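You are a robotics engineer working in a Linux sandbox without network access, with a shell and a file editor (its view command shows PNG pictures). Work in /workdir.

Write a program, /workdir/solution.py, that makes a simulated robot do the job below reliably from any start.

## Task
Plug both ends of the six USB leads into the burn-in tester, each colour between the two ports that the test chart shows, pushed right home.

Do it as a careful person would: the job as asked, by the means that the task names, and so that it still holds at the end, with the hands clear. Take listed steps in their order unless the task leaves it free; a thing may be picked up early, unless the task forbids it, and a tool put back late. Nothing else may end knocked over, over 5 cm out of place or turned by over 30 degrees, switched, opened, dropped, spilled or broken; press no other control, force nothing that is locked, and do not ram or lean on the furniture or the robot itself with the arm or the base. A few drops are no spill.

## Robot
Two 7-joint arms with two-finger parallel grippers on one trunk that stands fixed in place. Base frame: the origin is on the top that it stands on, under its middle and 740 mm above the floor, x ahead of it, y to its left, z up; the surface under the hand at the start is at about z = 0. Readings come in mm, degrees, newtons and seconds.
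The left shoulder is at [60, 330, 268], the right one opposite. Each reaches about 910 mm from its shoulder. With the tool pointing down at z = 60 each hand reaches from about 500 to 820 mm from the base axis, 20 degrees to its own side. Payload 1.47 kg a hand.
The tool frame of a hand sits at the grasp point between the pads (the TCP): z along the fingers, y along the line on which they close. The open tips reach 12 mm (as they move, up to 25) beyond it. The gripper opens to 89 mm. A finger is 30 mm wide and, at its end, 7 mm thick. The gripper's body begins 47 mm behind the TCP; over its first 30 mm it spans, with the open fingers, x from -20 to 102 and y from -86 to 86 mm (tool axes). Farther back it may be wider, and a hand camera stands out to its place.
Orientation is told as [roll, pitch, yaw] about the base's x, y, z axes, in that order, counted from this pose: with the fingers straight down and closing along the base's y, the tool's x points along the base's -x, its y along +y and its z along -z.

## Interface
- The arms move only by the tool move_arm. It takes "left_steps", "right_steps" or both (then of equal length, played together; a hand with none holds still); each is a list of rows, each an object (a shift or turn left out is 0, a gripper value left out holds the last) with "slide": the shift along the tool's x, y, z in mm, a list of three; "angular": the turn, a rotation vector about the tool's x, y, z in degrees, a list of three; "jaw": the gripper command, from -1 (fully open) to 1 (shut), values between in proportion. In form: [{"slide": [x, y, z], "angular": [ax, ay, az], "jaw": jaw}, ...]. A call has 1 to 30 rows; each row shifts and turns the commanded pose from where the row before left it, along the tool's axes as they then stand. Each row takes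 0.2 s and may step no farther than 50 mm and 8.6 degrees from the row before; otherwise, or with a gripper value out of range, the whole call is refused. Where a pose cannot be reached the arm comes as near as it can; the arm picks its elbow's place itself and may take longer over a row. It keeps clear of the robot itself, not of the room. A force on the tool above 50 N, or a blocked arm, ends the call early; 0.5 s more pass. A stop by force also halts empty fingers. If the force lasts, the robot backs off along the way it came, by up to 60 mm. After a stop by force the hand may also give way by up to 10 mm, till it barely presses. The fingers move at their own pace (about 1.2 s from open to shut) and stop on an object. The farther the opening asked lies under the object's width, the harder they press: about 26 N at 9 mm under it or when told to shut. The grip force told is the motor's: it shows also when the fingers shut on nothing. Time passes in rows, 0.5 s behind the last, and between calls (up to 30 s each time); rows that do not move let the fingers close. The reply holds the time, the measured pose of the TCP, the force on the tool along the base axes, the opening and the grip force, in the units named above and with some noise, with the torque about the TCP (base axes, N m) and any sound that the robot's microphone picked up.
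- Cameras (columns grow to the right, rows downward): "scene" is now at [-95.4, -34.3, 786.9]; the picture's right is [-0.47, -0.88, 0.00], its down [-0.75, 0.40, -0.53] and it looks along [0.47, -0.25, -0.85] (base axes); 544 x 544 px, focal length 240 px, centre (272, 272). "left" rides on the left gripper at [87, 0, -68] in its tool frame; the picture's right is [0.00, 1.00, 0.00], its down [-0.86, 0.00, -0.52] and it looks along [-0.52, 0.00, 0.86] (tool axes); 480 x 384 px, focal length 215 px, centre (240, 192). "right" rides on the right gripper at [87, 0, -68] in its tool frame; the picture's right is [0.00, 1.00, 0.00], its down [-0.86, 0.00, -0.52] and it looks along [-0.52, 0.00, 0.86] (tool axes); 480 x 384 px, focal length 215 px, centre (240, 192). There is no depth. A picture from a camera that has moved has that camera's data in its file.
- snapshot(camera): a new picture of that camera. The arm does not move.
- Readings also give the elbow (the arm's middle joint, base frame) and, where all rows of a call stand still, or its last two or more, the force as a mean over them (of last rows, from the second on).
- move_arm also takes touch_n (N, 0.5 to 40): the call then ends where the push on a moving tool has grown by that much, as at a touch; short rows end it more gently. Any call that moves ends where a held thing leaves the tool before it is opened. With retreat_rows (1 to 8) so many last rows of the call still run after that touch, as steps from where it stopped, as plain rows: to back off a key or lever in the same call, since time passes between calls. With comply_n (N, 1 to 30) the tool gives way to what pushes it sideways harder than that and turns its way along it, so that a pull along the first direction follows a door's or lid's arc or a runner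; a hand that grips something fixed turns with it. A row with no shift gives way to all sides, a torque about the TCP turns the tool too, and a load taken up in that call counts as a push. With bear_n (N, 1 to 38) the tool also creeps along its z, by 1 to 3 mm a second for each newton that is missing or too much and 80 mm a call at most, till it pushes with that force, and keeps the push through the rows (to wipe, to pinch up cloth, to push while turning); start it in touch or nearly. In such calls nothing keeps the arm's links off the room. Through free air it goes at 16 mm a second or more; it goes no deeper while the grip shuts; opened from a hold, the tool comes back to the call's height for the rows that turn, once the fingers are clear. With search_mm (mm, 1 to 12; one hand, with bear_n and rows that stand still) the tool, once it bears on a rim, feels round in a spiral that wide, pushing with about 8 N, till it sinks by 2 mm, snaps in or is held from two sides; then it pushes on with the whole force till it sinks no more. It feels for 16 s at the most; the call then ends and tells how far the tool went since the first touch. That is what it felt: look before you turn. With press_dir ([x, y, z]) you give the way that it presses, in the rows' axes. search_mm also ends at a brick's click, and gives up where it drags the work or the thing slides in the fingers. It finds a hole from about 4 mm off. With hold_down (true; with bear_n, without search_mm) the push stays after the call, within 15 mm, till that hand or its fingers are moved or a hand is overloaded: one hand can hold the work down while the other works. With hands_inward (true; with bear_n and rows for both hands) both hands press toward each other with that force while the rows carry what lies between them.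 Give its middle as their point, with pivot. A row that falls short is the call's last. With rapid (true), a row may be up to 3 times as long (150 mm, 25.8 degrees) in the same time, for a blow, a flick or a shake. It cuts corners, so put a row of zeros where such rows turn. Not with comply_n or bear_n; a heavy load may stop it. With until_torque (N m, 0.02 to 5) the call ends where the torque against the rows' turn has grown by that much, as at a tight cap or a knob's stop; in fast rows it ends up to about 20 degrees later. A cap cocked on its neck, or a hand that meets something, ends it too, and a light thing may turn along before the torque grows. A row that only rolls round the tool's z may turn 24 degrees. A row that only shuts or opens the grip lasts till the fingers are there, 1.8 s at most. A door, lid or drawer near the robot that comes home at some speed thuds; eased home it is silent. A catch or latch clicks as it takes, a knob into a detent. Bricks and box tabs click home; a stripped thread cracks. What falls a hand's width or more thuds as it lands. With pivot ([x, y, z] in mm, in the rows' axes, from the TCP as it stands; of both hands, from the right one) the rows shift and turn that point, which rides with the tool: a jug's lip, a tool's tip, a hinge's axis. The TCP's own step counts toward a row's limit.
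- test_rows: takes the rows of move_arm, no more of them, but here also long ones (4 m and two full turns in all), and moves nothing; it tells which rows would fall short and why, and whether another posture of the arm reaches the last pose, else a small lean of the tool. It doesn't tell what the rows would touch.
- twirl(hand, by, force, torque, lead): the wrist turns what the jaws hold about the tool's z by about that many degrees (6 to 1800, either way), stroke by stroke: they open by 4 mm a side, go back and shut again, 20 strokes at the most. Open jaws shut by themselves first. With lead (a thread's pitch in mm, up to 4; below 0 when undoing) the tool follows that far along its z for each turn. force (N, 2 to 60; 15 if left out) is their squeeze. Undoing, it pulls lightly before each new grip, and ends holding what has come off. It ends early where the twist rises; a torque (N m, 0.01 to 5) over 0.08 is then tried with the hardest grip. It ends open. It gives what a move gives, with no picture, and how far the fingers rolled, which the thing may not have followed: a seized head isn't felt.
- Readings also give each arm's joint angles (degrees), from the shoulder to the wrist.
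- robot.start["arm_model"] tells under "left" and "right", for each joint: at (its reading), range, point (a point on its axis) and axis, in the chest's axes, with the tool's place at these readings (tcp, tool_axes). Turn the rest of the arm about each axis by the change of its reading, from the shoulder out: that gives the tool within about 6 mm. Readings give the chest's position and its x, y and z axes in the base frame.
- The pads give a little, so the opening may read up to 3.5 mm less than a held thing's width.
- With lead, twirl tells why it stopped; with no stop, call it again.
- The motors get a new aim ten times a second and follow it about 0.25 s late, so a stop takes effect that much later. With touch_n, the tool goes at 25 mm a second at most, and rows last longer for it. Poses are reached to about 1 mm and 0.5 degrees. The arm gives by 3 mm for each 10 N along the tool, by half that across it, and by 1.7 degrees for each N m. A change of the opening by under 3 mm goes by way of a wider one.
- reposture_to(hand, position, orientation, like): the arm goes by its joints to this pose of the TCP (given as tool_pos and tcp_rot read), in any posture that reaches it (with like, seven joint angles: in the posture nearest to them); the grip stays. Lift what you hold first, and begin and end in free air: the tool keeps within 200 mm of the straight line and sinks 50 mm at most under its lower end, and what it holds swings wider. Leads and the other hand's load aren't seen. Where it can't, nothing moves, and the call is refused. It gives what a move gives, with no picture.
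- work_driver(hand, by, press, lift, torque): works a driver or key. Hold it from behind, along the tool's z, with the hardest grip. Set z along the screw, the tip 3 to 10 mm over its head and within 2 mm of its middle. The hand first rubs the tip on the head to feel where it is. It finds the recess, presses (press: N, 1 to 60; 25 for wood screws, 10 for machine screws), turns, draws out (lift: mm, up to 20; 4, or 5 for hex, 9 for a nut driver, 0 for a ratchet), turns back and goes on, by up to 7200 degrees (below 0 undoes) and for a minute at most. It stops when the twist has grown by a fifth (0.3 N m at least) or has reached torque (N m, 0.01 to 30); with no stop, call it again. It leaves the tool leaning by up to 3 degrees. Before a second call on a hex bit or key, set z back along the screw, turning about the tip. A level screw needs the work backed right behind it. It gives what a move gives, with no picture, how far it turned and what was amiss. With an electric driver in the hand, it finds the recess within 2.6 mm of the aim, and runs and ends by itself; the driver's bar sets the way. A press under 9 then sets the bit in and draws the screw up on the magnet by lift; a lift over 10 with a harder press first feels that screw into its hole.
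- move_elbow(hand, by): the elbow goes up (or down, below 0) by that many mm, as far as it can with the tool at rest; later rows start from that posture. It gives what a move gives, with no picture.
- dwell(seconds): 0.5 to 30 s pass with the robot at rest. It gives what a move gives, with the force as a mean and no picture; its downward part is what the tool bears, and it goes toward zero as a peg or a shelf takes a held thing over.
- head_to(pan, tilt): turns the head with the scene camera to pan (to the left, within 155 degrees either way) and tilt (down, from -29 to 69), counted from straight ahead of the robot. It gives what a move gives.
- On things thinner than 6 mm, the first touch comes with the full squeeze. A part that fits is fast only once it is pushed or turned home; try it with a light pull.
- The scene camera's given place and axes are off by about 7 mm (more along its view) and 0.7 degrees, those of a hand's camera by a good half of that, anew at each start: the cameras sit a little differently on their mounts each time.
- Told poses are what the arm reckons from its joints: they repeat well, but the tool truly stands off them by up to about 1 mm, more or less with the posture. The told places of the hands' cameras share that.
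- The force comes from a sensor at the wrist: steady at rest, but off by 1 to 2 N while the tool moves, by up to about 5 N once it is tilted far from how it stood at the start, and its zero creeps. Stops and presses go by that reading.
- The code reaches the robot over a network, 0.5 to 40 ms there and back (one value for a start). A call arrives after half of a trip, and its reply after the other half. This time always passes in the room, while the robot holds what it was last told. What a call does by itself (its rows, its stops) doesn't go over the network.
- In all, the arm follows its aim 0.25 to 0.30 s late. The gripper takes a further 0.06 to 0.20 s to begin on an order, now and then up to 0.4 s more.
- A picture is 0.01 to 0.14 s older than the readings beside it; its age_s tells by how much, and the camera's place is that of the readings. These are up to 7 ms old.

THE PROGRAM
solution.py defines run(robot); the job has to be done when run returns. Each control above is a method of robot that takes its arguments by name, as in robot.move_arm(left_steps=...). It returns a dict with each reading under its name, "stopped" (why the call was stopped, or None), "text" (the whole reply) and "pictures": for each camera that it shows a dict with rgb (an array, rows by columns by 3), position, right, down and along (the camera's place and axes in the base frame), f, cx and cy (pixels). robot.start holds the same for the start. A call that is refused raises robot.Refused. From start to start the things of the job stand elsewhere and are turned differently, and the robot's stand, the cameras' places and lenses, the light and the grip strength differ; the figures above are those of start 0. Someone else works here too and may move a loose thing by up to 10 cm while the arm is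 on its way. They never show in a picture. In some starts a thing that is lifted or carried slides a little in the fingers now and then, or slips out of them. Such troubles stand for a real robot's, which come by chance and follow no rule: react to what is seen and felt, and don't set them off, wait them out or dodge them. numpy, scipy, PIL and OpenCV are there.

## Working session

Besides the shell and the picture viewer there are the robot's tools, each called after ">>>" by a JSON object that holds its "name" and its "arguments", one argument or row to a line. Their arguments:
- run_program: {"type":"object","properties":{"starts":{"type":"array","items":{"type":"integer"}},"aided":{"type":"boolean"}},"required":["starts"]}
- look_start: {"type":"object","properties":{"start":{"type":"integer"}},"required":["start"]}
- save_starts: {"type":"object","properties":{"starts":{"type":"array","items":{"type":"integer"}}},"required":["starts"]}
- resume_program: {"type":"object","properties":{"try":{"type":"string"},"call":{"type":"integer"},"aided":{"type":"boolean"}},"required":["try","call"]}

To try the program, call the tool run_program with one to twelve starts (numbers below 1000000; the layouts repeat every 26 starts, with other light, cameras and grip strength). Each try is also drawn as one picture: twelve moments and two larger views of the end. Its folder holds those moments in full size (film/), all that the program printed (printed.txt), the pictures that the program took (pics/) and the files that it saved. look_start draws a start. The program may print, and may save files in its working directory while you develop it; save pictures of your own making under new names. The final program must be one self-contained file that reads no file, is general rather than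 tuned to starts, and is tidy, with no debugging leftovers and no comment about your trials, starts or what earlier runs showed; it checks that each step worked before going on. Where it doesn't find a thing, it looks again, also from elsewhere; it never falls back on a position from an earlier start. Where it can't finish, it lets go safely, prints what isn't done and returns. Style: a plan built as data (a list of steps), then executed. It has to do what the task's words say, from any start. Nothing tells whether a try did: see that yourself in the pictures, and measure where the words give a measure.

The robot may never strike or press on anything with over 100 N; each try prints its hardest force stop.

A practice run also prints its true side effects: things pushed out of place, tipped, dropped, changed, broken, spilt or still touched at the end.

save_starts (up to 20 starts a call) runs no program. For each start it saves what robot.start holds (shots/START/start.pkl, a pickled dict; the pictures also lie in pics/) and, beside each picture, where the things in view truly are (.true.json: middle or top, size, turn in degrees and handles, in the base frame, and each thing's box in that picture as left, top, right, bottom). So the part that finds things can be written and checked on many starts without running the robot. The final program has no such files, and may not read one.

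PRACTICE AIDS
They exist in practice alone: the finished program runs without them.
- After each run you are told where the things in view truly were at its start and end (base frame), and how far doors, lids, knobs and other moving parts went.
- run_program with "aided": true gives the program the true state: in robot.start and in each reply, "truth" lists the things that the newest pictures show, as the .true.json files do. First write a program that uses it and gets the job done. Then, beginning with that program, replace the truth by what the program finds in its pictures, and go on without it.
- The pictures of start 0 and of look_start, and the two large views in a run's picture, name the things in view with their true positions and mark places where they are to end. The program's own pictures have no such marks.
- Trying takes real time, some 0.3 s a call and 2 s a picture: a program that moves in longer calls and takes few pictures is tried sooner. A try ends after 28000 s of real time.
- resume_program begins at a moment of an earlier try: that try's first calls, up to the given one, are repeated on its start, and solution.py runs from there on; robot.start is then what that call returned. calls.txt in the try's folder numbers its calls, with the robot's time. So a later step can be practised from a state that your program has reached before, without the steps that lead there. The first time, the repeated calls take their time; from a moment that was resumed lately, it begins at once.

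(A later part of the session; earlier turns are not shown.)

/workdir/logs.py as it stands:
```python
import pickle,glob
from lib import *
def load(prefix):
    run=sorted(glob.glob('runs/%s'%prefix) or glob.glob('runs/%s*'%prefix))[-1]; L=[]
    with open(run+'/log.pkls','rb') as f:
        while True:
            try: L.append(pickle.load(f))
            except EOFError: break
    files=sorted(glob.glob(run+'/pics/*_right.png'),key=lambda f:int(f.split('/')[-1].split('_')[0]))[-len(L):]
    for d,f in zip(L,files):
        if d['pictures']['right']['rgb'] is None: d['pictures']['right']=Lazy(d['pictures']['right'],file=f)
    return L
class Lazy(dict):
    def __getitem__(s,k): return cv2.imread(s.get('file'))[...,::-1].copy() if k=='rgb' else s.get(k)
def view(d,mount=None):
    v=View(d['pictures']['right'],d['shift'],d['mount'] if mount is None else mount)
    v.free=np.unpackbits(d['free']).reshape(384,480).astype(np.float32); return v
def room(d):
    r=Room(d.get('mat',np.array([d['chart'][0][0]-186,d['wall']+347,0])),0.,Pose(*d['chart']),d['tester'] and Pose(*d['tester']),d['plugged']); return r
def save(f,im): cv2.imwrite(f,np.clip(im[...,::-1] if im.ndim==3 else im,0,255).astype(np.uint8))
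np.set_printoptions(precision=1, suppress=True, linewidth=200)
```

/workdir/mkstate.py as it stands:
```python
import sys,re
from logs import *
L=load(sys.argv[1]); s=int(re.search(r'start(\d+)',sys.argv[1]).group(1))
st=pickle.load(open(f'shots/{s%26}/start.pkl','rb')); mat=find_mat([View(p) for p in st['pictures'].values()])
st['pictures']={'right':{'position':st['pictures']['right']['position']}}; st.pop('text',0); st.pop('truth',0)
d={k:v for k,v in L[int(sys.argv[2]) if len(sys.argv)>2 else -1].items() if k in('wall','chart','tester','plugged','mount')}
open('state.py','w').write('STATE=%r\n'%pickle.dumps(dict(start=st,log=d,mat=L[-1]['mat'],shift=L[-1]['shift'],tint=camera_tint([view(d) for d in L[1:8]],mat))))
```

```bash
cd /workdir && cat src/p6a_leads.py src/p8a_tester.py
```

```text
# ---------------------------------------------------------------- seeing the leads

def ramp(x, low, high):
    return np.clip((x - low) / (high - low), 0, 1)


def camera_tint(views, mat):
    """The colour cast of a camera, from the grey mat."""
    points = mat + grid(np.arange(-160, 161, 8.0), np.arange(-270, 271, 8.0))
    rgb = np.concatenate([view.sample(points)[view.shows(points)] for view in views]) + 1
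    return np.median(rgb / rgb[:, 1:2], axis=0).astype(np.float32)


def bench_pixels(view, room):
    """1 where a picture shows the bench's top, 0 where the hand, the tester, the chart or the wall is before it."""
    rays = view.ray(grid(np.arange(view.rgb.shape[1]), np.arange(view.rgb.shape[0]))[..., :2]).astype(np.float32)
    hidden = (rays[..., 2] > -0.1) | (view.pose.p[1] - rays[..., 1] * view.pose.p[2] / np.minimum(rays[..., 2], -0.1) < room.wall_y + 8)
    for pose, low, high in ((room.tester, (-121.5, -61.5, -50), (121.5, 61.5, 1)), (room.chart, (-213, -4, -3), (213, 310, 1))):
        origin, local = pose.into(view.pose.p), rays @ pose.R + 1e-9
        a, b = (low - origin) / local, (high - origin) / local
        hidden |= np.maximum(np.minimum(a, b).max(2), 0) < np.maximum(a, b).min(2)
    return view.free * ~hidden


def likeness(view, colour, tint, size):
    """How much each pixel looks like a lead of that colour, 0 to 1; `size` pixels is about a plug's length."""
    rgb = cv2.GaussianBlur(view.rgb, (0, 0), 0.6)
    rgb = rgb / (1 + (tint - 1) * ramp(rgb.min(2, keepdims=True), 250, 215))
    r, g, b = np.moveaxis(rgb / (rgb.max(2, keepdims=True) + 8), -1, 0)
    if colour == "red":
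        like = ramp(r - g - 0.7 * np.abs(g - b), 0.14, 0.42)
    elif colour == "yellow":
        like = ramp(np.minimum(g - b - 1.3 * (r - g), 2 * (r - g) + 0.3), 0.04, 0.26) * ramp(r - b, 0.15, 0.35)
    elif colour == "green":
        like = ramp(g - np.maximum(r, b) - 0.4 * np.maximum(b - r, 0), 0.06, 0.24)
    elif colour == "blue":
        like = ramp(b - np.maximum(r, g), 0.03, 0.3)
    else:
        light, square = rgb[..., 1] + 4, np.ones((int(size), int(size)))
        wipe, stricter = (cv2.MORPH_OPEN, np.maximum) if colour == "white" else (cv2.MORPH_CLOSE, np.minimum)
        filled = light[tuple(ndimage.distance_transform_edt(view.bench == 0, None, False, True))]
        usual = cv2.medianBlur(np.minimum(filled, 255).astype(np.uint8), 2 * int(size) + 1) + 0.5
        ground = np.where(view.bench > 0, stricter(usual, cv2.morphologyEx(filled, wipe, square)), cv2.morphologyEx(light, wipe, square))
        tinted = np.maximum.reduce([r - b, 2 * (b - r), 2 * (g - r), 1.5 * (r - g)])
        like = ramp(tinted, 0.45, 0.22) * ramp(light / ground, *((1.08, 1.4) if colour == "white" else (0.9, 0.62)))
    return (like * view.free).astype(np.float32)


def paleness(view, tint):
    """Where a white thing might be; lit from the side, it is as grey as the wall."""
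    rgb = cv2.GaussianBlur(view.rgb, (0, 0), 0.6) / tint + 1
    return np.float32(0.4 * ramp(rgb.min(2) / rgb.max(2), 0.55, 0.7) * ramp(rgb[..., 1] / np.median(rgb[..., 1]), 0.6, 0.85) * view.free)


LEAD_POINTS = 69    # about 4 mm apart
END = {SLIM: 0, WIDE: LEAD_POINTS - 1}


@dataclass
class Lead:
    """A loose lead as it lies."""
    path: np.ndarray     # from the middle of the slim plug's body to that of the wide one's
    shown: np.ndarray    # how well its colour shows along the path

    def plug(self, kind):
        """A plug's rough pose."""
        path = self.path if kind is SLIM else self.path[::-1]
        return Pose(path[0], turn(Z, heading(path[0] - path[6]))) @ Pose(kind.body[0] / 2 * X)

    def discs(self):
        """Rows of centre and radius of discs that cover it."""
        rows = [np.c_[self.path, np.full(LEAD_POINTS, CABLE_RADIUS)]]
        for kind in (SLIM, WIDE):
            radius = kind.body[1] / 2
            rows += [[np.r_[self.plug(kind).out(x * X), radius]] for x in np.linspace(4 - kind.body[0], kind.shell[0] - 5, 5)]
        return np.concatenate(rows)

    def gap_to(self, tester):
        """How far it stays from the tester's outline; below 0 it lies under it."""
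        return box_distance(tester.into(self.path)[:, :2], -TESTER_SIZE[:2] / 2, TESTER_SIZE[:2] / 2).min()

    def lies_under(self, other):
        near = cdist(self.path, other.path) < 5
        return bool(near.any() and self.shown[near.any(1)].min() / np.median(self.shown + 0.05)
                    < other.shown[near.any(0)].min() / np.median(other.shown + 0.05))

    def dragged(self, index, shift):
        """How it comes to lie when one of its points is drawn along: stiff near the fingers, trailing beyond."""
        path, stiff = self.path + shift, 11
        for tail in (np.arange(index - stiff, -1, -1), np.arange(index + stiff, LEAD_POINTS)):
            if len(tail) > 3:
                knee = path[tail[0]]
                link = path[tail[-1]] - knee
                before = wrap(heading(link) - heading(-shift))
                after = 2 * np.degrees(np.arctan(np.tan(np.radians(before) / 2) * np.exp(-norm(shift) / (norm(link) + 30))))
                path[tail] = knee + (path[tail] - knee) @ turn(Z, np.clip(after - before, -50, 50)).T
        return Lead(path, self.shown)


def plug_pattern(kind, angle, step):
    """Weights that answer to a plug lying flat with that heading, and not to a mere cable or patch."""
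    x, y, _ = np.moveaxis(grid(*[np.arange(-36, 36.1, step)] * 2) @ turn(Z, angle), -1, 0)
    length, width, _ = np.array(kind.body) / 2
    body = np.maximum(np.abs(x) - length, np.abs(y) - width)
    tail = np.maximum(np.abs(x + length + 9) - 9, np.abs(y) - 2.5)
    inside = ramp(body, 1, -1) + ramp(tail, 1, -1) * ramp(body, -1, 1)
    around = ramp(np.minimum(body, tail - 1), 1, 3) * ramp(np.minimum(body, tail), 9, 7) * (np.abs(y) > 4)
    return (inside / inside.sum() - around / around.sum()).astype(np.float32)


def grid_graph(cost, step):
    """The graph of hops between the cells of a map of the cost for each mm."""
    index, hops = np.arange(cost.size).reshape(cost.shape)[2:-2, 2:-2].ravel(), []
    for down, right in ((0, 1), (1, 0), (1, 1), (1, -1), (1, 2), (1, -2), (2, 1), (2, -1)):
        other = index + down * cost.shape[1] + right
        hops.append((np.hypot(down, right) * step * (cost.flat[index] + cost.flat[other]) / 2, index, other))
    weights, first, second = map(np.concatenate, zip(*hops))
    return sparse.csr_matrix((weights, (first, second)), (cost.size, cost.size))


def lead_trails(like, filled, seen, points):
    """Ways from a plug along a cable to a plug in a map of a colour's likeness, with their merits, the best first.

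    A way may run on where nothing is seen. `filled` is the map that plugs are looked for in.
    """
    step, (rows, columns) = points[0, 1, 0] - points[0, 0, 0], like.shape
    plug = np.max([cv2.filter2D(filled, -1, plug_pattern(kind, angle, step)) for kind in END for angle in range(0, 360, 15)], 0).ravel()
    cost, flat = np.where(seen, 1.1 - np.minimum(2 * like, 0.8 + 0.2 * like), 0.4), points.reshape(-1, 3)
    graphs = [grid_graph(cost + toll * seen * (like < 0.1), step) for toll in (0, 8)]    # the toll bars short cuts across a curled lead
    peaks = np.flatnonzero((plug == ndimage.maximum_filter(plug.reshape(rows, columns), 15).ravel()) & (plug > 0.25))
    found = []
    for graph, start in product(graphs, peaks[np.argsort(-plug[peaks])][:6]):
        spent, before = dijkstra(graph, False, start, True, limit=160)
        before = np.where(before < 0, np.arange(like.size), before)
        length, back = norm(flat - flat[before]), before
        for _ in range(9):
            length, back = length + length[back], back[back]
        merit = plug[start] + np.where(seen.ravel(), plug, 0.1) - spent / 130 - np.maximum(np.abs(length - 272) - 12, 0) / 60
        trail = [int(np.argmax(merit))]
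        while trail[-1] != start:
            trail.append(before[trail[-1]])
        found.append((merit.max(), flat[trail]))
    return sorted(found, key=lambda pair: -pair[0])


def evened(path):
    """A way of grid points made smooth, with evenly spaced points."""
    path = ndimage.gaussian_filter1d(np.pad(path, ((8, 8), (0, 0)), "reflect", reflect_type="odd"), 2, axis=0)[8:-8]
    along = np.r_[0, np.cumsum(norm(np.diff(path, axis=0)))]
    return np.column_stack([np.interp(np.linspace(0, along[-1], LEAD_POINTS), along, values) for values in path.T])


def fit_ends(evidence, path):
    """Fits the slim plug to a way's start and the wide one to its end. Gives the way between them and their merit."""
    rough, merits = Lead(evened(path), None), 0.0
    for kind in END:
        start = rough.plug(kind)
        places = start.out(grid(np.arange(-10, 17, 2.0), (-2, 0, 2)).reshape(-1, 3))
        pose, merit = climb(plug_merit(evidence, kind, 0.1), kind, places, np.tile(start.R, (len(places), 1, 1)), ((3, 8, 1.4, 1.7), (2, 8, 0.8, 1.0)))
        middle, rear = pose.out(np.outer((-0.5, -1), kind.body[0] * X)) * (1, 1, 0) + path[0] * Z
        if merit > 0.35:
            path = np.r_[np.linspace(middle, rear, 6), path[np.argmin(norm(path[:30] - rear)) + 2:]]
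        path, merits = path[::-1], merits + max(merit, 0.2)
    return evened(path), merits


def find_leads(views, colours, tint, room, before, decoys):
    """The loose leads of some colours, from pictures of the whole bench.

    One seen before is unlikely to have swapped ends. `decoys` holds for each colour some discs that only look like it.
    """
    points = grid(np.arange(-30, room.mat[0] + 340, 2.0), np.arange(room.wall_y, room.mat[1] + 397, 2.0), 4.0)
    weights = [(view.sample(points, view.bench) > 0.99) * (300 / norm(points - view.pose.p)) ** 6 for view in views]
    shaded = box_distance(room.tester.into(points)[..., :2], -TESTER_SIZE[:2] / 2, TESTER_SIZE[:2] / 2) < 18
    total, furnished, leads = sum(weights), replace(room, tester=None).distance(points) < 5, {}

    def read(image, path):
        return ndimage.map_coordinates(image, (path - points[0, 0]).T[1::-1] / 2, order=1)

    for colour in colours:
        evidence = [Evidence(view, likeness(view, colour, tint, 22)) for view in views]
        like = sum(weight * item.view.sample(points, item.like) for item, weight in zip(evidence, weights)) / (total + 1e-3)
        doubtful = np.any([furnished] + [norm(points - centre) < radius for centre, radius in decoys[colour]], 0)
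        like = filled = np.float32(like * (1 - 0.7 * doubtful))
        if colour == "black":    # the glossy top of a black plug looks grey
            filled = np.where(shaded, 0.6 * like, cv2.morphologyEx(like, cv2.MORPH_CLOSE, cv2.getStructuringElement(cv2.MORPH_ELLIPSE, (11, 11))))
        trails, bulk, found = lead_trails(like, filled, total > 0.01, points), cv2.GaussianBlur(filled, (0, 0), 4), []
        for i, (merit, trail) in enumerate(trails):
            if merit > max(0, trails[0][0] - 0.5) and all(cdist(trail[[0, -1]], other[[0, -1]]).min(1).max() > 8 for _, other in trails[:i]):
                for path, fit in (fit_ends(evidence, trail), fit_ends(evidence, trail[::-1])):
                    swapped = colour in before and norm(path[::-1] - before[colour].path).mean() < min(150, norm(path - before[colour].path).mean())
                    found.append((merit + 2 * fit + read(bulk, path[[0, -1]]) @ (-0.5, 0.5) - swapped, path))
        if found:
            path = max(found, key=lambda pair: pair[0])[1]
            leads[colour] = Lead(path, read(like, path))
    return leads


# ---------------------------------------------------------------- moving the tester
# It is too wide for a gripper, so the two shut hands squeeze its ends between them. To get it off a lead, the trailing
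# hand raises its end a little while the other end slides. Pairs of values are for the left hand and the right one.

END_RISE = 14.0


def plug_gap(bench, tester):
    """How far the loose plugs stay from the tester's outline."""
    return min([Lead(lead.path[[0, -1]], None).gap_to(tester) for lead in bench.leads.values()], default=99)


def passes_plugs(bench, goal):
    start = bench.room.tester
    return min(plug_gap(bench, start.part_way(goal, part)) for part in (0.25, 0.5, 0.75)) < min(plug_gap(bench, start), 12) - 3


def raised_ends(bench, goal):
    start = bench.room.tester
    on_leads = any(lead.gap_to(start.part_way(goal, part)) < 5 for lead in bench.leads.values() for part in (0, 0.5, 1))
    return (start.into(goal.p)[0] * np.array([1, -1]) > 10) & on_leads | passes_plugs(bench, goal)


def end_grips(tester, ends, slants, gap):
    """The hands' poses beside the tester. A hand that raises an end stays below the top even if it slips."""
    *tilts, lean = slants
    depths = np.where(ends, END_RISE + 7, (34, 36 + lean / 4))
    halves = TESTER_SIZE[0] / 2 + gap + 5 * (np.array(tilts) < 17)    # upright, a finger touches with its thicker part
    aside = 50 * np.sin(np.radians(lean))    # keeps the finger's link between the rows of plugs
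    left = tester @ Pose((-halves[0], 0, -depths[0]), turn(Y, -tilts[0]) @ hand_axes(90)) @ Pose((0, -6, -FINGER_REACH))
    right = tester @ Pose((halves[1], aside, -depths[1]), turn(Y, tilts[1]) @ hand_axes(90, lean)) @ Pose((0, 6, -FINGER_REACH))
    return left @ LeftHand.GRIP.inverse(), right


def slide_ways(bench, goal):
    """The approaches for taking the tester to a pose; the detail is the hands' slants."""
    left, before, ends = bench.left, bench.room, raised_ends(bench, goal)
    for right_tilt, left_tilt, lean in product((20, 4), sorted((20, 27, 42, 4), key=bench.balked_tilts.count), (-15, 0, -30)):
        slants = left_tilt, right_tilt, lean
        lefts, rights = zip(*(end_grips(tester, ends, slants, 14) for tester in (before.tester, goal)))
        bent = min(np.degrees(left.posture(pose)[3]) for pose in lefts) > 62
        if bent and before.takes_hand(lefts[0] @ left.GRIP, 0) and replace(before, tester=goal).takes_hand(lefts[1] @ left.GRIP, 0):
            yield Approach(rights[0].shifted(220 * Z), [
                ([rights[0]], before),
                ([rights[0]], replace(before, other_arm=left.shape(*left.way_down(lefts[0])))),
                ([rights[1]], replace(before, tester=None)),
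                ([rights[1]], replace(before, tester=goal, other_arm=left.shape(*left.way_down(lefts[1])))),
                ([rights[1].shifted(220 * Z)], replace(before, tester=goal))], slants)


class Squeeze:
    """Both hands at the tester's ends."""

    GIVE = np.array([0.75, 0.2])    # mm for each newton that a hand lifts

    def __init__(self, bench):
        self.arm, self.left, self.along = bench.arm, bench.left, bench.room.tester.R[:, 0]
        self.start, self.unloaded = self.places, np.array([self.left.force, self.arm.force])

    @property
    def places(self):
        return np.array([self.arm.reply[side + "_tool_pos"] for side in ("left", "right")])

    @property
    def moved(self):
        return self.places - self.start

    @property
    def forces(self):
        return np.array([self.left.force, self.arm.force]) - self.unloaded

    @property
    def room_between(self):
        """The gap between the two arms, of which the robot takes no care while it squeezes."""
        left, left_radii = self.left.model.balls(np.radians([self.arm.reply["left_joint angles"]]), 0)
        right, right_radii = self.arm.model.balls(self.arm.posture[None], 0)
        return (cdist(left[0], right[0]) - left_radii[:, None] - right_radii).min()

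    def _move(self, rows, **options):
        steps = {side + "_steps": [{"slide": (row[i] @ read_pose(self.arm.reply, side).R).tolist()} for row in rows]
                 for i, side in enumerate(("left", "right"))}
        return self.arm.note(self.arm.robot.move_arm(**steps, **options))

    def _bear(self, rows, newtons):
        stopped = self._move(rows, bear_n=newtons, hands_inward=True)
        NOTE(' ', (self.moved @ self.along).round(), self.moved[:, 2].round(), -self.forces[:, 2].round(), (self.forces @ self.along).round(), '%.1f' % self.left.aim.gap(self.left.pose)[1], PEEK(self.arm), (stopped or '')[:60])
        if stopped:
            raise (Trouble if "other arm" in stopped else FellShort)(f"the hands were stopped ({stopped})")

    def lift_to(self, heights, loads):
        """The shifts after which the hands stand so high and carry so much."""
        return np.outer(heights - self.moved[:, 2] + self.GIVE * (loads + self.forces[:, 2]), Z)

    def take_hold(self, newtons):
        self._bear([np.outer((newtons / 40, 0), Z)] * 12, newtons)    # the left hand sags as it pushes
        self.start = self.places - self.moved.mean(0) * (1, 1, 0)

    def slide(self, shift, ends, newtons):
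        """Goes in short strokes, setting the hands' heights right in each. A hand can raise its end only once it pushes."""
        heights, loads = END_RISE * ends, np.where(ends, 11, 4)
        self._bear([np.tile(2.5 * unit(shift), (2, 1))] * 2 + [self.lift_to(heights, loads) / 12 + 0.3 * unit(shift)] * 12, newtons + 2)
        earlier_room = self.room_between
        for _ in range(6 + int(norm(shift) / 20)):
            rest = (shift - self.moved) * (1, 1, 0)
            closed = (rest[1] - rest[0]) @ self.along
            rest += np.outer((0.5, -0.5), closed * self.along)
            if closed > 8:
                raise Trouble("the hands lost the tester")
            if norm(rest.mean(0)) < 4 or 2 * self.room_between - earlier_room < 18:
                break
            earlier_room = self.room_between
            self._bear([(rest * min(1, 26 / norm(rest).max()) + self.lift_to(heights, loads)) / 8] * 8, newtons)
        self._bear([self.lift_to(0.25 * heights, 2) / 10] * 10, newtons)

    def let_go(self):
        """Draws the hands apart till neither bears on anything."""
        push = np.abs(self.forces @ self.along).mean()
        self._move([push / 4 * np.array([-0.5 * self.along - 0.2 * Z, 0.3 * self.along])] * 4)
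        for _ in range(4):
            pressing = np.abs(self.forces @ self.along).max() > 3
            self._move([np.outer((-3, 3), self.along)] * 2)
            if not pressing:
                break
        self.arm.aim, self.left.aim = self.arm.pose, self.left.pose


def slide_tester(bench, goal, ends, slants):
    """With the hands beside the tester: takes it to the goal and lets go. Where an arm is overtaxed, it squeezes less."""
    for newtons in (22, 20, 18, 16):
        start, grips = bench.room.tester, end_grips(bench.room.tester, ends, slants, 5)
        bench.left.move_with_right(grips[0], [grips[1]] * 3, 5)
        squeeze = Squeeze(bench)
        try:
            squeeze.take_hold(newtons)
            return squeeze.slide((goal.p - start.p) * (1, 1, 0), ends, newtons)
        except FellShort:
            continue
        finally:
            bench.room.tester = start.shifted(squeeze.moved.mean(0) * (1, 1, 0))
            squeeze.let_go()


def move_tester(bench, goal):
    """Takes the tester to a pose that is turned as its present one, and measures where it came to stand."""
    arm, left, start, ends = bench.arm, bench.left, bench.room.tester, raised_ends(bench, goal)
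    arm.grip(0)
    slants = arm.enter(slide_ways(bench, goal))
    beside = end_grips(start, ends, slants, 14)
    arm.move(beside[1].shifted(45 * Z))
    if arm.move(beside[1], mm=5, touch=6):
        raise Trouble("the hand met something beside the tester")
    bench.stirred = set(bench.loose)
    NOTE('slide', (goal.p - start.p).round(), ends, slants)
    try:
        left.come_down(beside[0])
        slide_tester(bench, goal, ends, slants)
        bench.balked_tilts = []
    except Trouble:
        bench.balked_tilts.append(slants[0])
        raise
    finally:
        left.park()
    arm.shift(220 * Z)
    bench.check_tester()
    NOTE('slid', goal.into(bench.room.tester.p), round(goal.gap(bench.room.tester)[1]))


def put_tester_back(bench):
    for _ in range(4):
        tester = bench.room.tester
        if bench.home.gap(tester)[0] < 25:
            return
        goals = [tester.shifted(part * (bench.home.p - tester.p)) for part in (1, 0.85, 0.5)]
        move_tester(bench, next((goal for goal in goals if bench.arm.could_enter(slide_ways(bench, goal), bench.room, 0, 2.5)), goals[0]))
    raise Trouble("the tester is not back in its place")
```

```bash
cd /workdir && cat t_g0.py && cat t_leads.py && cat mock.py && cat t_mock.py && cat ed.py
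```

```text
import sys
from logs import *
from multiprocessing import Pool
def one(run):
    L=load(run[5:]); D=[d for d in L if d['tag'].startswith('find the leads')]; r=room(D[0]); V=[view(d) for d in D]
    tint=camera_tint([view(d,D[0]['mount']) for d in L if d['tag'].startswith('measure the t')][:7],r.mat)
    for v in V: v.bench=bench_pixels(v,r)
    le=find_leads(V,COLOURS,tint,r,{}, {c:[(np.array([60,-330,0]),70),(np.zeros(3),50)] for c in COLOURS})
    return int(run[-3:])%26,run[-3:],(r.tester.p,r.tester.R),{c:(l.path,l.shown) for c,l in le.items()}
if __name__=='__main__':
    R=sorted(Pool(2).map(one,sorted(r for a in sys.argv[1:] for r in glob.glob('runs/%s*'%a))),key=lambda x:x[:2]); pickle.dump(R,open('tmp/g0.pkl','wb'))
    for n,s,T,le in R:
        T=Pose(*T); print(n,s,*['%s %.0f/%.0f u%.0f'%(c[:3],Lead(p,0).gap_to(T),Lead(np.linspace(p[0],p[-1],69),0).gap_to(T),T.into(p.mean(0))[0]) for c,(p,_) in le.items() if Lead(p,0).gap_to(T)<20],sep=' | ')
from surveys import *
import sys,time
from multiprocessing import Pool
COL={'red':(255,0,0),'yellow':(255,255,0),'green':(0,255,0),'blue':(0,128,255),'white':(255,255,255),'black':(255,0,255)}
def show(V,leads,mat,R):
    pts=grid(np.arange(mat[0]+300,mat[0]-340,-1.6),np.arange(mat[1]+380,mat[1]-380,-1.6),4).transpose(1,0,2)
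    W=[(v.sample(pts,v.bench)>0.99)*(300/norm(pts-v.pose.p))**6 for v in V]
    im=(sum(w[...,None]*v.sample(pts) for v,w in zip(V,W))/(sum(W)[...,None]+1e-3)).astype(np.uint8).copy()
    P=lambda p:np.int32(np.c_[(mat[1]+380-p[:,1])/1.6,(mat[0]+300-p[:,0])/1.6])
    for c,l in leads.items():
        for q in P(l.path[::5]): cv2.circle(im,q.tolist(),1,COL[c])
        for k in END: cv2.circle(im,P(l.path[END[k]][None])[0].tolist(),13 if k is WIDE else 8,COL[c])
    return im
def job(n):
    V,R,T,tint=survey(n); t=time.time(); leads=find_leads(V,COLOURS,tint,R); out=[]
    for c in COLOURS:
        for k in (WIDE,SLIM):
            g=T.get(f'{c} {k.name} plug')
            out.append('--' if c not in leads else '?' if not g else '%d/%d'%(norm(leads[c].path[END[k]]+toward(g['yaw']+(90 if k is WIDE else -90))*k.shell[0]/2-g['centre']),wrap(heading(leads[c].plug(k).R[:,0])-g['yaw']-(90 if k is WIDE else -90))))
    out=['%s%s:%s'%(COLOURS[i//2],'WS'[i%2],o) for i,o in enumerate(out) if o=='--' or o!='?' and (int(o.split('/')[0])>3 or abs(int(o.split('/')[1]))>7)]+['|']+['%s<%s'%(a,b) for a in leads for b in leads if a!=b and leads[a].lies_under(leads[b])]+['|']+['%s %d'%(c,l.gap_to(R.tester)) for c,l in leads.items() if l.gap_to(R.tester)<10]
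    out+=['%s %.2f+%.2f'%(c[:3],d[0],d[0]-d[1]) for c,d in DEBUG.items() if d[0]-d[1]<.3 or d[0]<2.6]
    im=show(V,leads,R.mat,R); cv2.putText(im,str(n),(3,20),0,.7,(0,255,255),2)
    pickle.dump(dict(truth=T,mat=R.mat,tester=(R.tester.p,R.tester.R),chart=(R.chart.p,R.chart.R),paths={c:(l.path,l.shown) for c,l in leads.items()}),open('tmp/layout%d.pkl'%n,'wb'))
    return '%d %.1f '%(n,time.time()-t)+' '.join(out),im
if __name__=='__main__':
    ims=[]
    for o,im in Pool(2).imap(job,[int(a) for a in sys.argv[1:]] or sorted(RUN)): print(o); ims.append(im)
    C=5 if len(ims)>8 else 2
    while len(ims)%C: ims.append(ims[0]*0)
    save('tmp/a.png',np.vstack([np.hstack([cv2.resize(i,(400,337) if C==5 else (713,600)) for i in ims[i:i+C]]) for i in range(0,len(ims),C)]))
"""Kinematic stand-in for the robot, to try the planning offline."""
import pickle,sys,time,glob,json
import numpy as np
class Refused(Exception): pass
class Mock:
    Refused=Refused
    def __init__(s,S,start):
        s.S=S; s.start=start; s.K={h:S.Kinematics(start,h) for h in('left','right')}; s.q={h:np.radians(start[h+'_joint angles']) for h in s.K}
        s.aim={h:S.read_pose(start,h) for h in s.K}; s.w={h:88.7 for h in s.K}; s.t=0; s.held=lambda h:0; s.rep=0; s.gap=99
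    def reply(s,stopped=None,**k):
        d=dict(text='',stopped=stopped,time_s=s.t,**k)
        for h in s.K:
            a=s.S.pose_arguments(s.K[h].pose(s.q[h])); d.update({h+'_tool_pos':np.round(a['position'],1).tolist(),h+'_tcp_rot':np.round(a['orientation'],2).tolist(),h+'_joint angles':np.degrees(s.q[h]).tolist(),h+'_width':s.w[h],h+'_wrist_force':[0,0,0]})
        return d
    def check(s):
        (a,ra),(b,rb)=[s.K[h].balls(s.q[h][None],s.w[h]) for h in s.K]; D=s.S.cdist(a[0],b[0])-ra[:,None]-rb; D[-12:,-12:]=99
        if D.min()<min(s.gap,0): print('  ARMS TOUCH',round(D.min()),np.unravel_index(D.argmin(),D.shape),s.S.TAG[0])
        s.gap=min(s.gap,D.min())
    def move_arm(s,left_steps=(),right_steps=(),**o):
        S=s.S
        for i in range(max(len(left_steps),len(right_steps))):
            for h,rows in (('left',left_steps),('right',right_steps)):
                if not rows: continue
                r=rows[i]; assert len(rows)<=30 and np.linalg.norm(r.get('slide',0))<=50 and np.linalg.norm(r.get('angular',0))<=8.6
                s.aim[h]=s.aim[h].nudged(np.r_[r.get('slide',[0,0,0]),r.get('angular',[0,0,0])])
                s.q[h]=s.K[h].solve(s.q[h][None],s.aim[h],3)[0][0]
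                if 'jaw' in r: s.w[h]=(1-r['jaw'])*44.5; s.w[h]=max(s.w[h],s.held(h)) if r['jaw']>.9 else s.w[h]
            s.t+=.2; s.check()
        s.t+=.5
        return s.reply(**({'heard':'snap'} if 'bear_n' in o else {}))
    def reposture_to(s,hand,position,orientation,like):
        s.aim[hand]=s.S.read_pose({'x_tool_pos':position,'x_tcp_rot':orientation},'x'); q0=s.q[hand]; q1=s.K[hand].solve(np.radians([like]),s.aim[hand],5)[0][0]
        for k in np.linspace(0,1,8): s.q[hand]=q0+k*(q1-q0); s.check()
        s.t+=2.5; s.rep+=hand=='right'; return s.reply()
    def move_elbow(s,hand,by):
        K=s.K[hand]; print('  elbow',np.degrees(s.q[hand]).round(),K.swivel(s.q[hand][None]).round()); q=s.q[hand].copy(); q[0]=-np.radians(s.S.heading(s.aim[hand].p-K.base)); q[2]=q[4]=0; s.q[hand]=K.solve(q[None],s.aim[hand],9)[0][0]; return s.reply()
    def dwell(s,seconds): s.t+=seconds; return s.reply()
    def snapshot(s,camera):
        p0=s.start['pictures']['right']; M=s.K['right'].pose(s.q['right'])@s.S.read_pose(s.start,'right').inverse()
        return {'pictures':{'right':dict(p0,position=M.out(p0['position']),**{k:M.R@p0[k] for k in('right','down','along')})}}
import sys,os,io,contextlib,traceback,time,pickle
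import solution as S, numpy as np, mock
def one(n):
    D=pickle.load(open('tmp/layout%d.pkl'%n,'rb')); tester=S.Pose(*D['tester']); chart=S.Pose(*D['chart']); B=[]
    R=mock.Mock(S,pickle.load(open('shots/%d/start.pkl'%n,'rb')))
    init=S.Bench.__init__; S.Bench.__init__=lambda b,r:(init(b,r),B.append(b),b.leads.update({c:S.Lead(*p) for c,p in D['paths'].items()}))[0]
    S.search_tester=lambda *a:(B[0].room.tester or tester,1); S.fit_tester=lambda v,t,m=None,f=None:(t,m,99); S.find_chart=lambda *a:(chart,1); fm=S.find_mat; S.find_mat=lambda v:B[0].mat if B else fm(v); S.camera_tint=lambda *a:np.ones(3)
    S.read_chart=lambda *a:{(c,k):k.labels.index(l) for k,ls in ((S.WIDE,'123456'),(S.SLIM,'CAEBFD')) for c,l in zip(S.COLOURS,ls)}
    S.find_leads=lambda *a:dict(B[0].leads); S.bench_pixels=lambda *a:0; S.Arm.look=S._look; S.NOTE=lambda *a:0
    S.match_marks=lambda *a:(np.zeros((0,3)),np.zeros((0,2)))
    S.Bench.locate_slim=lambda b,c:b.leads[c].plug(S.SLIM); S.Bench.locate_hanging=lambda b,c,v,e:(e,1)
    R.held=lambda h:0 if 'tester' in S.TAG[0] else 7 if h=='left' else 16 if 'wide' in S.TAG[0] or 'unplug' in S.TAG[0] else 12.3
    def wrap(o,name,f):
        g=getattr(o,name)
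        def h(*a,**k): r=g(*a,**k); f(r,*a); return r
        setattr(o,name,h)
    def entered(r,*a):
        t=S.TAG[0]; c=t[:3]
        if 'reach' in t: g,sh,op,af=r; print(c+':drag(i%d,tilt%d,%d,%d)'%(S.norm(B[0].leads[t.split()[0]].path-g.out((0,0,25))).argmin(),np.degrees(np.arccos(-g.R[2,2]*.99999)),*sh[:2]),end=' ')
        elif 'slim plug back' in t and not os.environ.get('A'): print(c,end=' ')
        elif 'slim plug back' in t: print(c+':a%d%s'%(round(-np.degrees(np.arcsin(r.R[2,2]))),'' if r.R[2,0]<0 else 'F'),end=' ')
    wrap(S.Arm,'enter',entered); S.NOTE=lambda *a:a[0]=='clear' and a[1]<0 and print('clear%d'%a[1],end=' ') or a[0]=='slide' and print(S.TAG[0][:3]+':%s(%d,%d)%s'%('TILT' if a[2].any() else 'SLIDE',*a[1][:2],'/'.join(map(str,a[3]))),end=' ')
    S.MOST_SETBACKS=int(os.environ.get('MS',2)); wrap(S.Plugging,'note_setback',lambda r,w,t:setattr(w,'setbacks',w.setbacks+2))
    if os.environ.get("INJ"):
        S.MOST_SETBACKS=27; name=os.environ["INJ"]; g=getattr(S.Plugging,name); cnt=[0]
        def bad(w,*a):
            cnt[0]+=1
            if cnt[0]<14 and cnt[0]%int(os.environ.get('K',2)) and (not a or a[0].name==os.environ.get('KIND','slim')): raise S.Trouble('injected')
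            return g(w,*a)
        setattr(S.Plugging,name,bad); wrap(S.Plugging,'lay_down',lambda r,w:w.bench.leads.update({w.colour:S.Lead(*D['paths'][w.colour])}))
    if os.environ.get("WHY"): import why; why.hook(S,os.environ["WHY"])
    o=io.StringIO(); t=time.time(); os.makedirs('/tmp/m%d'%n,exist_ok=True); os.chdir('/tmp/m%d'%n); open('trace.txt','w')
    with contextlib.redirect_stdout(o):
        try: S.run(R)
        except Exception: print("CRASH",S.TAG[0],traceback.format_exc()[-int(os.environ.get("TB",300)):])
    return '%d [cpu %.0f t %.0f gap %.0f] '%(n,time.time()-t,R.t,R.gap)+o.getvalue().strip()
from multiprocessing import Pool
for o in Pool(2,maxtasksperchild=1).imap(one,[int(a) for a in sys.argv[1:]] or [n for n in range(26) if n!=17]): print(o,flush=True)
import glob
def sub(name,*pairs):
    f,=glob.glob('/workdir/src/%s*.py'%name) if '.' not in name else ['/workdir/'+name]; s=open(f).read()
    for a,b in zip(pairs[::2],pairs[1::2]):
        if isinstance(a,tuple): i=s.index(a[0]); j=s.index(a[1],i) if a[1] else len(s); s=s[:i]+b+s[j:]
        else:
            assert s.count(a)==1,(name,s.count(a),a[:60]); s=s.replace(a,b)
    open(f,'w').write(s)
```

```bash
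cd /workdir && python - <<'E'
import pickle
try:
    d=pickle.load(open('tmp/g0.pkl','rb'))
    print(type(d))
    for k,v in (d.items() if isinstance(d,dict) else enumerate(d)): print(k, str(v)[:300])
except Exception as e: print(e)
E
cat t_c.py; cat harness.py
```

```text
<class 'list'>
0 (0, '234', (array([ 343.88812926, -332.34548898,   50.49866361]), array([[-0.0251192 ,  0.99968223,  0.00211101],
       [-0.99968229, -0.02511469, -0.00213584],
       [-0.00208214, -0.00216399,  0.99999549]])), {'red': (array([[ 197.87116022, -272.45535165,    4.        ],
       [ 201.90246697, -
1 (0, '286', (array([ 343.78761919, -332.02554113,   50.00025586]), array([[-2.43215652e-02,  9.99702525e-01,  1.82275722e-03],
       [-9.99703962e-01, -2.43202961e-02, -7.15222663e-04],
       [-6.70679907e-04, -1.83961295e-03,  9.99998083e-01]])), {'red': (array([[ 198.49131371, -272.49882697,    4
2 (1, '261', (array([ 353.46161279, -297.25851135,   48.89840303]), array([[ 5.31093177e-01,  8.47313185e-01,  6.34893496e-04],
       [-8.47311919e-01,  5.31090673e-01,  2.28252520e-03],
       [ 1.59682768e-03, -1.75018639e-03,  9.99997193e-01]])), {'red': (array([[ 186.35771361, -173.77344783,    4
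3 (2, '262', (array([ 414.26767422, -199.00582002,   48.69969467]), array([[-2.53864414e-01,  9.67234866e-01,  3.09415681e-03],
       [-9.67239754e-01, -2.53861965e-01, -1.16646867e-03],
       [-3.42760443e-04, -3.28891635e-03,  9.99994533e-01]])), {'red': (array([[248.34043757, -17.28225387,   4.  
4 (3, '237', (array([ 401.44204924, -366.96999356,   49.69638941]), array([[-0.02811029,  0.99952419, -0.01269703],
       [-0.99960351, -0.02808733,  0.0019828 ],
       [ 0.00162523,  0.01274773,  0.99991742]])), {'red': (array([[ 244.87975596, -194.53938989,    4.        ],
       [ 248.85157921, -
5 (4, '238', (array([ 246.12275766, -447.33220741,   50.30021268]), array([[ 7.77704398e-03,  9.99964000e-01,  3.39370608e-03],
       [-9.99969697e-01,  7.77581482e-03,  3.75234041e-04],
       [ 3.48831703e-04, -3.39652146e-03,  9.99994171e-01]])), {'red': (array([[ 134.98914762, -423.99632153,    4
6 (4, '264', (array([ 246.52375186, -448.26336678,   50.20029682]), array([[ 5.73666406e-03,  9.99982059e-01,  1.72381612e-03],
       [-9.99983071e-01,  5.73833108e-03, -9.63670161e-04],
       [-9.73544699e-04, -1.71825869e-03,  9.99998050e-01]])), {'red': (array([[ 136.59681898, -422.68037806,    4
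7 (4, '290', (array([ 246.09047071, -448.12784071,   50.10051605]), array([[ 0.00582582,  0.99997829,  0.00307936],
       [-0.99998209,  0.00582157,  0.00138943],
       [ 0.00137147, -0.0030874 ,  0.99999429]])), {'red': (array([[ 136.21484378, -423.3076975 ,    4.        ],
       [ 140.18451995, -
8 (4, '316', (array([ 246.39174748, -448.36313482,   50.20031096]), array([[ 0.00596818,  0.9999783 ,  0.00279111],
       [-0.99998137,  0.00596458,  0.00129587],
       [ 0.00127919, -0.00279879,  0.99999527]])), {'red': (array([[ 136.41899878, -422.83671063,    4.        ],
       [ 140.40211058, -
9 (5, '265', (array([ 396.47128987, -333.93960277,   49.20158437]), array([[ 2.76936301e-01,  9.60887635e-01,  1.11247956e-03],
       [-9.60873691e-01,  2.76938291e-01, -5.18967524e-03],
       [-5.29478296e-03,  3.68257123e-04,  9.99985915e-01]])), {'red': (array([[ 255.20857328, -210.97368679,    4
10 (6, '266', (array([ 293.97098075, -371.01903762,   48.80016801]), array([[ 3.38252474e-02,  9.99426621e-01,  1.51072378e-03],
       [-9.99427752e-01,  3.38254314e-02, -9.64387656e-05],
       [-1.47484353e-04, -1.50659721e-03,  9.99998854e-01]])), {'red': (array([[ 172.20012483, -234.5049983 ,    4
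11 (8, '242', (array([ 265.89155581, -313.91677855,   49.30213268]), array([[ 0.05151085,  0.99866319,  0.00429689],
       [-0.99865197,  0.05148177,  0.00662414],
       [ 0.00639407, -0.00463232,  0.99996883]])), {'red': (array([[ 100.81649546, -117.97303865,    4.        ],
       [ 104.84288399, -
12 (8, '294', (array([ 265.54145304, -315.06809863,   49.50519641]), array([[ 0.0442745 ,  0.99899637,  0.00678435],
       [-0.99889899,  0.04416271,  0.01582619],
       [ 0.01551069, -0.00747758,  0.99985174]])), {'red': (array([[ 102.4585739 , -119.90747225,    4.        ],
       [ 106.45028662, -
13 (9, '243', (array([ 284.31368678, -162.86453714,   50.2004136 ]), array([[-0.04773653,  0.99885271,  0.00380579],
       [-0.99885771, -0.04772799, -0.00230451],
       [-0.00212022, -0.00391145,  0.9999901 ]])), {'red': (array([[ 168.3709856 , -129.56360173,    4.        ],
       [ 172.37221148, -
14 (9, '295', (array([ 284.3060326 , -163.22288282,   50.10109843]), array([[-0.04742279,  0.99887241,  0.0022341 ],
       [-0.99887353, -0.04741889, -0.00176819],
       [-0.00166025, -0.00231543,  0.99999594]])), {'red': (array([[ 168.66316549, -130.05803873,    4.        ],
       [ 172.66897585, -
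15 (11, '271', (array([ 401.94748769, -240.24588691,   48.69961496]), array([[-3.89265921e-01,  9.21123748e-01,  1.75625778e-03],
       [-9.21125265e-01, -3.89264033e-01, -1.32650063e-03],
       [-5.38223239e-04, -2.13409490e-03,  9.99997578e-01]])), {'red': (array([[248.66570898, -82.43267925,   4. 
16 (12, '246', (array([ 385.28814104, -193.91543886,   48.70013382]), array([[-3.54819238e-01,  9.34934652e-01,  7.10876597e-04],
       [-9.34934293e-01, -3.54818014e-01, -1.42972915e-03],
       [-1.08447150e-03, -1.17191831e-03,  9.99998725e-01]])), {'red': (array([[192.02963798, -92.67530785,   4. 
17 (12, '298', (array([ 385.10081104, -193.07148347,   48.59913372]), array([[-3.55917940e-01,  9.34517024e-01,  5.93111020e-04],
       [-9.34516219e-01, -3.55916564e-01, -1.68401820e-03],
       [-1.36264564e-03, -1.15364415e-03,  9.99998406e-01]])), {'red': (array([[191.66133445, -91.25989397,   4. 
18 (13, '273', (array([ 332.13683283, -290.08843939,   49.9988041 ]), array([[ 0.21047999,  0.97758826,  0.00439992],
       [-0.97752597,  0.21051701, -0.01120596],
       [-0.01188107, -0.00194241,  0.99992753]])), {'red': (array([[ 181.49850912, -260.26461393,    4.        ],
       [ 185.48497254, 
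19 (14, '248', (array([ 351.46287211, -330.23258403,   50.10007299]), array([[-1.73016380e-01,  9.84916100e-01,  2.36805871e-03],
       [-9.84918945e-01, -1.73016048e-01, -3.46016330e-04],
       [ 6.89151047e-05, -2.39221238e-03,  9.99997136e-01]])), {'red': (array([[ 199.33386381, -247.13179855,    
20 (14, '300', (array([ 350.56696725, -330.06696154,   49.20191298]), array([[-1.74443514e-01,  9.84657713e-01,  4.31841776e-03],
       [-9.84665963e-01, -1.74448522e-01,  8.08681836e-04],
       [ 1.54961640e-03, -4.11112968e-03,  9.99990349e-01]])), {'red': (array([[ 200.02220588, -248.02702261,    
21 (15, '249', (array([ 272.172178  , -329.30345897,   49.90780804]), array([[ 0.10618642,  0.99432662, -0.00624682],
       [-0.99426025,  0.10609253, -0.01381763],
       [-0.0130765 ,  0.00767821,  0.99988502]])), {'red': (array([[ 125.25563405, -244.85882603,    4.        ],
       [ 129.01710482, 
22 (15, '275', (array([ 270.87392076, -329.44881204,   49.69817838]), array([[ 0.10570842,  0.99438187,  0.00551659],
       [-0.99436719,  0.10574668, -0.0071787 ],
       [-0.00772173, -0.00472667,  0.99995902]])), {'red': (array([[ 123.21108966, -245.84538645,    4.        ],
       [ 126.94118568, 
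23 (15, '301', (array([ 271.38357936, -328.30427907,   49.49770528]), array([[ 0.11474099,  0.9933892 , -0.00352233],
       [-0.99335277,  0.11470247, -0.00967559],
       [-0.0092076 ,  0.00460911,  0.99994699]])), {'red': (array([[ 125.04178401, -245.41018966,    4.        ],
       [ 128.78903874, 
24 (15, '327', (array([ 270.95418324, -330.03707428,   49.5990132 ]), array([[ 0.10360384,  0.99460158, -0.00582673],
       [-0.99455892,  0.10353164, -0.01156479],
       [-0.0108991 ,  0.00699318,  0.99991615]])), {'red': (array([[ 125.46204796, -245.07104281,    4.        ],
       [ 129.17092516, 
25 (16, '276', (array([ 323.16152032, -289.59611965,   49.80094346]), array([[-2.67358207e-01,  9.63596974e-01,  6.78872908e-04],
       [-9.63590465e-01, -2.67358905e-01,  3.55420378e-03],
       [ 3.60632272e-03,  2.96090089e-04,  9.99993453e-01]])), {'red': (array([[ 160.87555756, -142.4302294 ,    
26 (18, '252', (array([ 315.32569709, -313.56138001,   49.30129698]), array([[ 0.18087055,  0.98350588,  0.00142648],
       [-0.98346647,  0.18084977,  0.0093309 ],
       [ 0.00891901, -0.00309058,  0.99995545]])), {'red': (array([[ 124.54169239, -217.6953577 ,    4.        ],
       [ 128.44484922, 
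27 (18, '278', (array([ 315.38331773, -312.80809339,   49.60038049]), array([[ 1.82903334e-01,  9.83130759e-01,  5.30817365e-04],
       [-9.83106236e-01,  1.82894893e-01,  7.18244976e-03],
       [ 6.96420350e-03, -1.83554387e-03,  9.99974065e-01]])), {'red': (array([[ 124.24475437, -216.78493232,    
28 (19, '253', (array([ 363.17263118, -407.77885771,   50.20125396]), array([[-0.03225161,  0.99947015,  0.00438668],
       [-0.9994789 , -0.03224544, -0.00147136],
       [-0.00132913, -0.00443185,  0.9999893 ]])), {'red': (array([[ 184.04868405, -331.36536712,    4.        ],
       [ 188.07271168, 
29 (19, '279', (array([ 362.25692657, -407.94279106,   50.00103916]), array([[-2.46684945e-02,  9.99689457e-01,  3.52922584e-03],
       [-9.99695422e-01, -2.46657648e-02, -8.14914274e-04],
       [-7.27610153e-04, -3.54825363e-03,  9.99993440e-01]])), {'red': (array([[ 183.515107  , -332.48516468,    
30 (19, '305', (array([ 363.20995697, -408.23584208,   50.89967931]), array([[-0.02558148,  0.99967123, -0.00173701],
       [-0.99966911, -0.02557667,  0.00273991],
       [ 0.00269459,  0.00180653,  0.99999474]])), {'red': (array([[ 183.45270489, -332.63176217,    4.        ],
       [ 187.48391359, 
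31 (19, '331', (array([ 362.99525269, -408.6068463 ,   50.29975519]), array([[-0.02671453,  0.99963999, -0.0024934 ],
       [-0.99964017, -0.02670832,  0.00248998],
       [ 0.00242249,  0.00255903,  0.99999379]])), {'red': (array([[ 184.13956455, -333.10883172,    4.        ],
       [ 188.16023645, 
32 (20, '254', (array([ 351.34743398, -428.11079793,   49.59502413]), array([[-9.46855408e-02,  9.95507065e-01,  5.75280925e-04],
       [-9.95461927e-01, -9.46757029e-02, -9.59493208e-03],
       [-9.49735755e-03, -1.48117159e-03,  9.99953802e-01]])), {'red': (array([[ 211.34324464, -350.63896194,    
33 (20, '306', (array([ 351.49150359, -428.7255833 ,   49.39823799]), array([[-9.74761463e-02,  9.95236394e-01, -1.70896491e-03],
       [-9.95190128e-01, -9.74881451e-02, -9.62661227e-03],
       [-9.74735870e-03,  7.62379942e-04,  9.99952203e-01]])), {'red': (array([[ 211.71316267, -351.25955774,    
34 (22, '282', (array([ 337.58072798, -394.31556787,   48.40058838]), array([[-5.04435056e-01,  8.63448589e-01,  1.34507016e-03],
       [-8.63446012e-01, -5.04436840e-01,  2.11163971e-03],
       [ 2.50179527e-03, -9.62103712e-05,  9.99996866e-01]])), {'red': (array([[ 116.43115081, -241.90719248,    
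35 (23, '257', (array([ 384.88567192, -291.41567869,   48.6002644 ]), array([[ 2.88315597e-01,  9.57535422e-01,  1.76890248e-04],
       [-9.57535437e-01,  2.88315603e-01, -1.19708067e-05],
       [-6.24626902e-05, -1.65927311e-04,  9.99999984e-01]])), {'red': (array([[ 216.23117098, -165.49527817,    
import pickle,sys,why,mock
import solution as S
from solution import *
def bench(n):
    D=pickle.load(open('tmp/layout%d.pkl'%n,'rb')); b=Bench(mock.Mock(S,pickle.load(open('shots/%d/start.pkl'%n,'rb'))))
    b.room.tester,b.room.chart,b.room.floor=Pose(*D['tester']),Pose(*D['chart']),0.; b.leads={c:Lead(*p) for c,p in D['paths'].items()}; b.stirred=set()
    b.columns={(c,k):k.labels.index(l) for k,ls in ((S.WIDE,'123456'),(S.SLIM,'CAEBFD')) for c,l in zip(S.COLOURS,ls)}; return b
if __name__=='__main__':
    b=bench(0); b.arm.grip(0); T=b.room.tester; print(b.mat)
    for sh in (-100,100):
        for w in carry_ways(b,T@Pose(sh*X)): print(sh,w.detail,why.why(S,b.arm,w.pose,w.legs))
        for tilt in (15,30,45):
            P=np.array([b.left.posture(end_grips(t,(tilt,0),18,up)[0]) for t in (T,T@Pose(sh*X)) for up in (0,220)]); c,r=b.left.model.balls(P,0); d=(replace(b.room,tester=None).distance(c)-r)[:,WRIST_BALLS]
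            print(tilt,np.degrees(P[:,3]).round(),d.min(1).round(),d.argmin(1))
def at(run,call):
    """offline Bench in the state of a run at a call"""
    import re,logs
    n=int(run.split('start')[1]); b=bench(n%26); R=b.robot; b.left.get_ready()
    lines=[l for l in open('runs/%s/trace.txt'%run) if int(l.split()[0])<=call]; l=lines[-1]; t=float(l.split()[1])
    d=[d for d in logs.load(run) if int(d['tag'].split()[-1])<=t][-1]
    b.room.tester,b.room.chart,b.room.plugged,b.room.mat=Pose(*d['tester']),Pose(*d['chart']),d['plugged'],d['mat']; b.mat=d['mat']
    R.q['right']=np.radians(eval(re.search(r' q (\[.*?\])',l).group(1))); R.w['right']=float(re.search(r' w ([\d.]+)',l).group(1)); R.aim['right']=R.K['right'].pose(R.q['right'])
    b.arm.reply=R.reply(); b.arm.aim=b.arm.pose; return b
def seen(run,call,colours):
    """bench at a call, with the leads from the last survey before it"""
    import logs
    b=at(run,call); t=float([l for l in open('runs/%s/trace.txt'%run) if int(l.split()[0])<=call][-1].split()[1]); L=logs.load(run)
    tint=camera_tint([logs.view(d,L[-1]['mount']) for d in L[1:8]],b.mat)
    def is_s(d):
        v=logs.view(d); return min(norm((v.pose.p+320*v.pose.R@(0,-.276,.961)-b.mat-(x,y,0))*(1,.4,1)) for x in(200,30,-150) for y in(170,-170))<32
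    I=[i for i,d in enumerate(L) if int(d['tag'].split()[-1])<=t and is_s(d)]; I=[i for i in I if i>I[-1]-6]; V=[logs.view(L[i]) for i in I]
    for v in V: v.bench=bench_pixels(v,b.room)
    b.leads=find_leads(V,colours,tint,b.room,b.leads,b.decoys); b.loose=list(colours); print('views',I,'mat',b.mat,'T',b.room.tester.p,heading(b.room.tester.R[:,0]))
    for c,l in b.leads.items(): print(c,l.path[::17,:2].round().tolist(),round(l.gap_to(b.room.tester)))
    return b
import pickle, time, traceback
np.set_printoptions(precision=1, suppress=True, linewidth=200)
LOG=[]; TRUTH={}; TAG=['']
class Spy:
    def __init__(s, r): s.r=r; s.start=r.start; s.Refused=r.Refused; s.note(r.start); s.t=0
    def note(s, d):
        for t in d.get('truth',[]) or []: TRUTH[t['name']]=t
        s.t=d.get('time_s',getattr(s,'t',0))
    def __getattr__(s, n):
        f=getattr(s.r,n)
        def g(**k):
            d=f(**k); s.note(d); s.last=d; s.n=s.__dict__.get('n',0)+1
            if 'right_tool_pos' in d:
                with open('trace.txt','a') as o: print(s.n,round(s.t,1),TAG[0],n,{a:(len(b) if 'steps' in a else np.round(np.float64(b),1).tolist()) for a,b in k.items() if a not in('hand','press_dir')},'->',d['right_tool_pos'],d['right_tcp_rot'],'q',[round(a) for a in d['right_joint angles']],'F',d.get('right_mean force',d['right_wrist_force']),'w',d['right_width'],*(('L',d['left_tool_pos'],d['left_wrist_force'],d['left_width'],[round(a) for a in d['left_joint angles']]) if 'left_steps' in k or k.get('hand')=='left' else ()),d.get('heard',''),d.get('stopped') or '',{a:b for a,b in d.items() if not a.startswith(('left','right','chest','head','text','truth','pictures','time_s','stopped','heard'))} or '',file=o)
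            if d.get('stopped') and 'as much as was asked' not in d['stopped'] and 'search_mm' not in k: print('  STOP',round(s.t),n,d['stopped'][:150],d.get('right_tool_pos'),[round(a) for a in d.get('right_joint angles',[])],d.get('right_wrist_force'))
            if n=='reposture_to' and np.abs(np.array(d[k['hand']+'_joint angles'])-k['like']).max()>25: print('  REPOSTURE off',np.round(k['like']),np.round(d[k['hand']+'_joint angles']))
            return d
        return g
_look=Arm.look
def _logged(self):
    v=_look(self); d=self.robot.last
    room=self.room; P=lambda p:None if p is None else (p.p,p.R)
    LOG.append(dict(pictures={'right':dict(d['pictures']['right'],rgb=None)},truth=d.get('truth'),cam='right',tag=TAG[0]+' %d'%self.robot.t,reply={k:x for k,x in self.reply.items() if k.startswith('right')},
        shift=self.camera_shift,mount=self.mount,free=np.packbits(v.free>0),tester=P(room.tester),chart=P(room.chart),wall=room.wall_y,mat=room.mat,plugged=list(room.plugged)))
    v.index=len(LOG)-1
    with open('log.pkls','ab') as f: pickle.dump(LOG[-1],f)
    return v
Arm.look=_logged
def tr(*keys):
    for n,t in TRUTH.items():
        if any(k in n for k in keys) and 'lead' not in n: print('   T',n,t['centre'],t.get('yaw'),t.get('tilt'),t.get('foot_top_z'))
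def resumed(robot):
    """Bench from an earlier run's log (embedded by mkstate.py)."""
    S=pickle.loads(STATE); robot=Spy(robot); now=robot.dwell(seconds=.5); robot.start=S['start']
    b=Bench.__new__(Bench); b.robot=robot; d=S['log']
    b.room=Room(S['mat'],0.,Pose(*d['chart']),Pose(*d['tester']),d['plugged']); b.mat=S['mat']
    b.arm=Arm(robot,b.room); b.arm.reply=now; b.arm.aim=b.arm.pose; b.arm.mount=d['mount']
    b.left=LeftHand(b.arm); b.tint=S['tint']; b.arm.camera_shift=S['shift']; b.home=None; b.balked_tilts=[]; b.loose=list(COLOURS); b.leads={}; b.stirred=set(COLOURS)
    b.columns={(c,k):k.labels.index(l) for k,ls in ((WIDE,'123456'),(SLIM,'CAEBFD')) for c,l in zip(COLOURS,ls)}
    return b
def NOTE(*a):
    with open('notes.txt','a') as o: print(*a,file=o)
def ERR(c,k,P):
    g=TRUTH.pop(f'{c} {k.name} plug',None)
    return g and str(P.into(g['centre'])-(-(k.body[0]-k.shell[0])/2,0,0))+' t%s'%g.get('tilt')
SQ=[26]; PEEK=lambda arm:''
```

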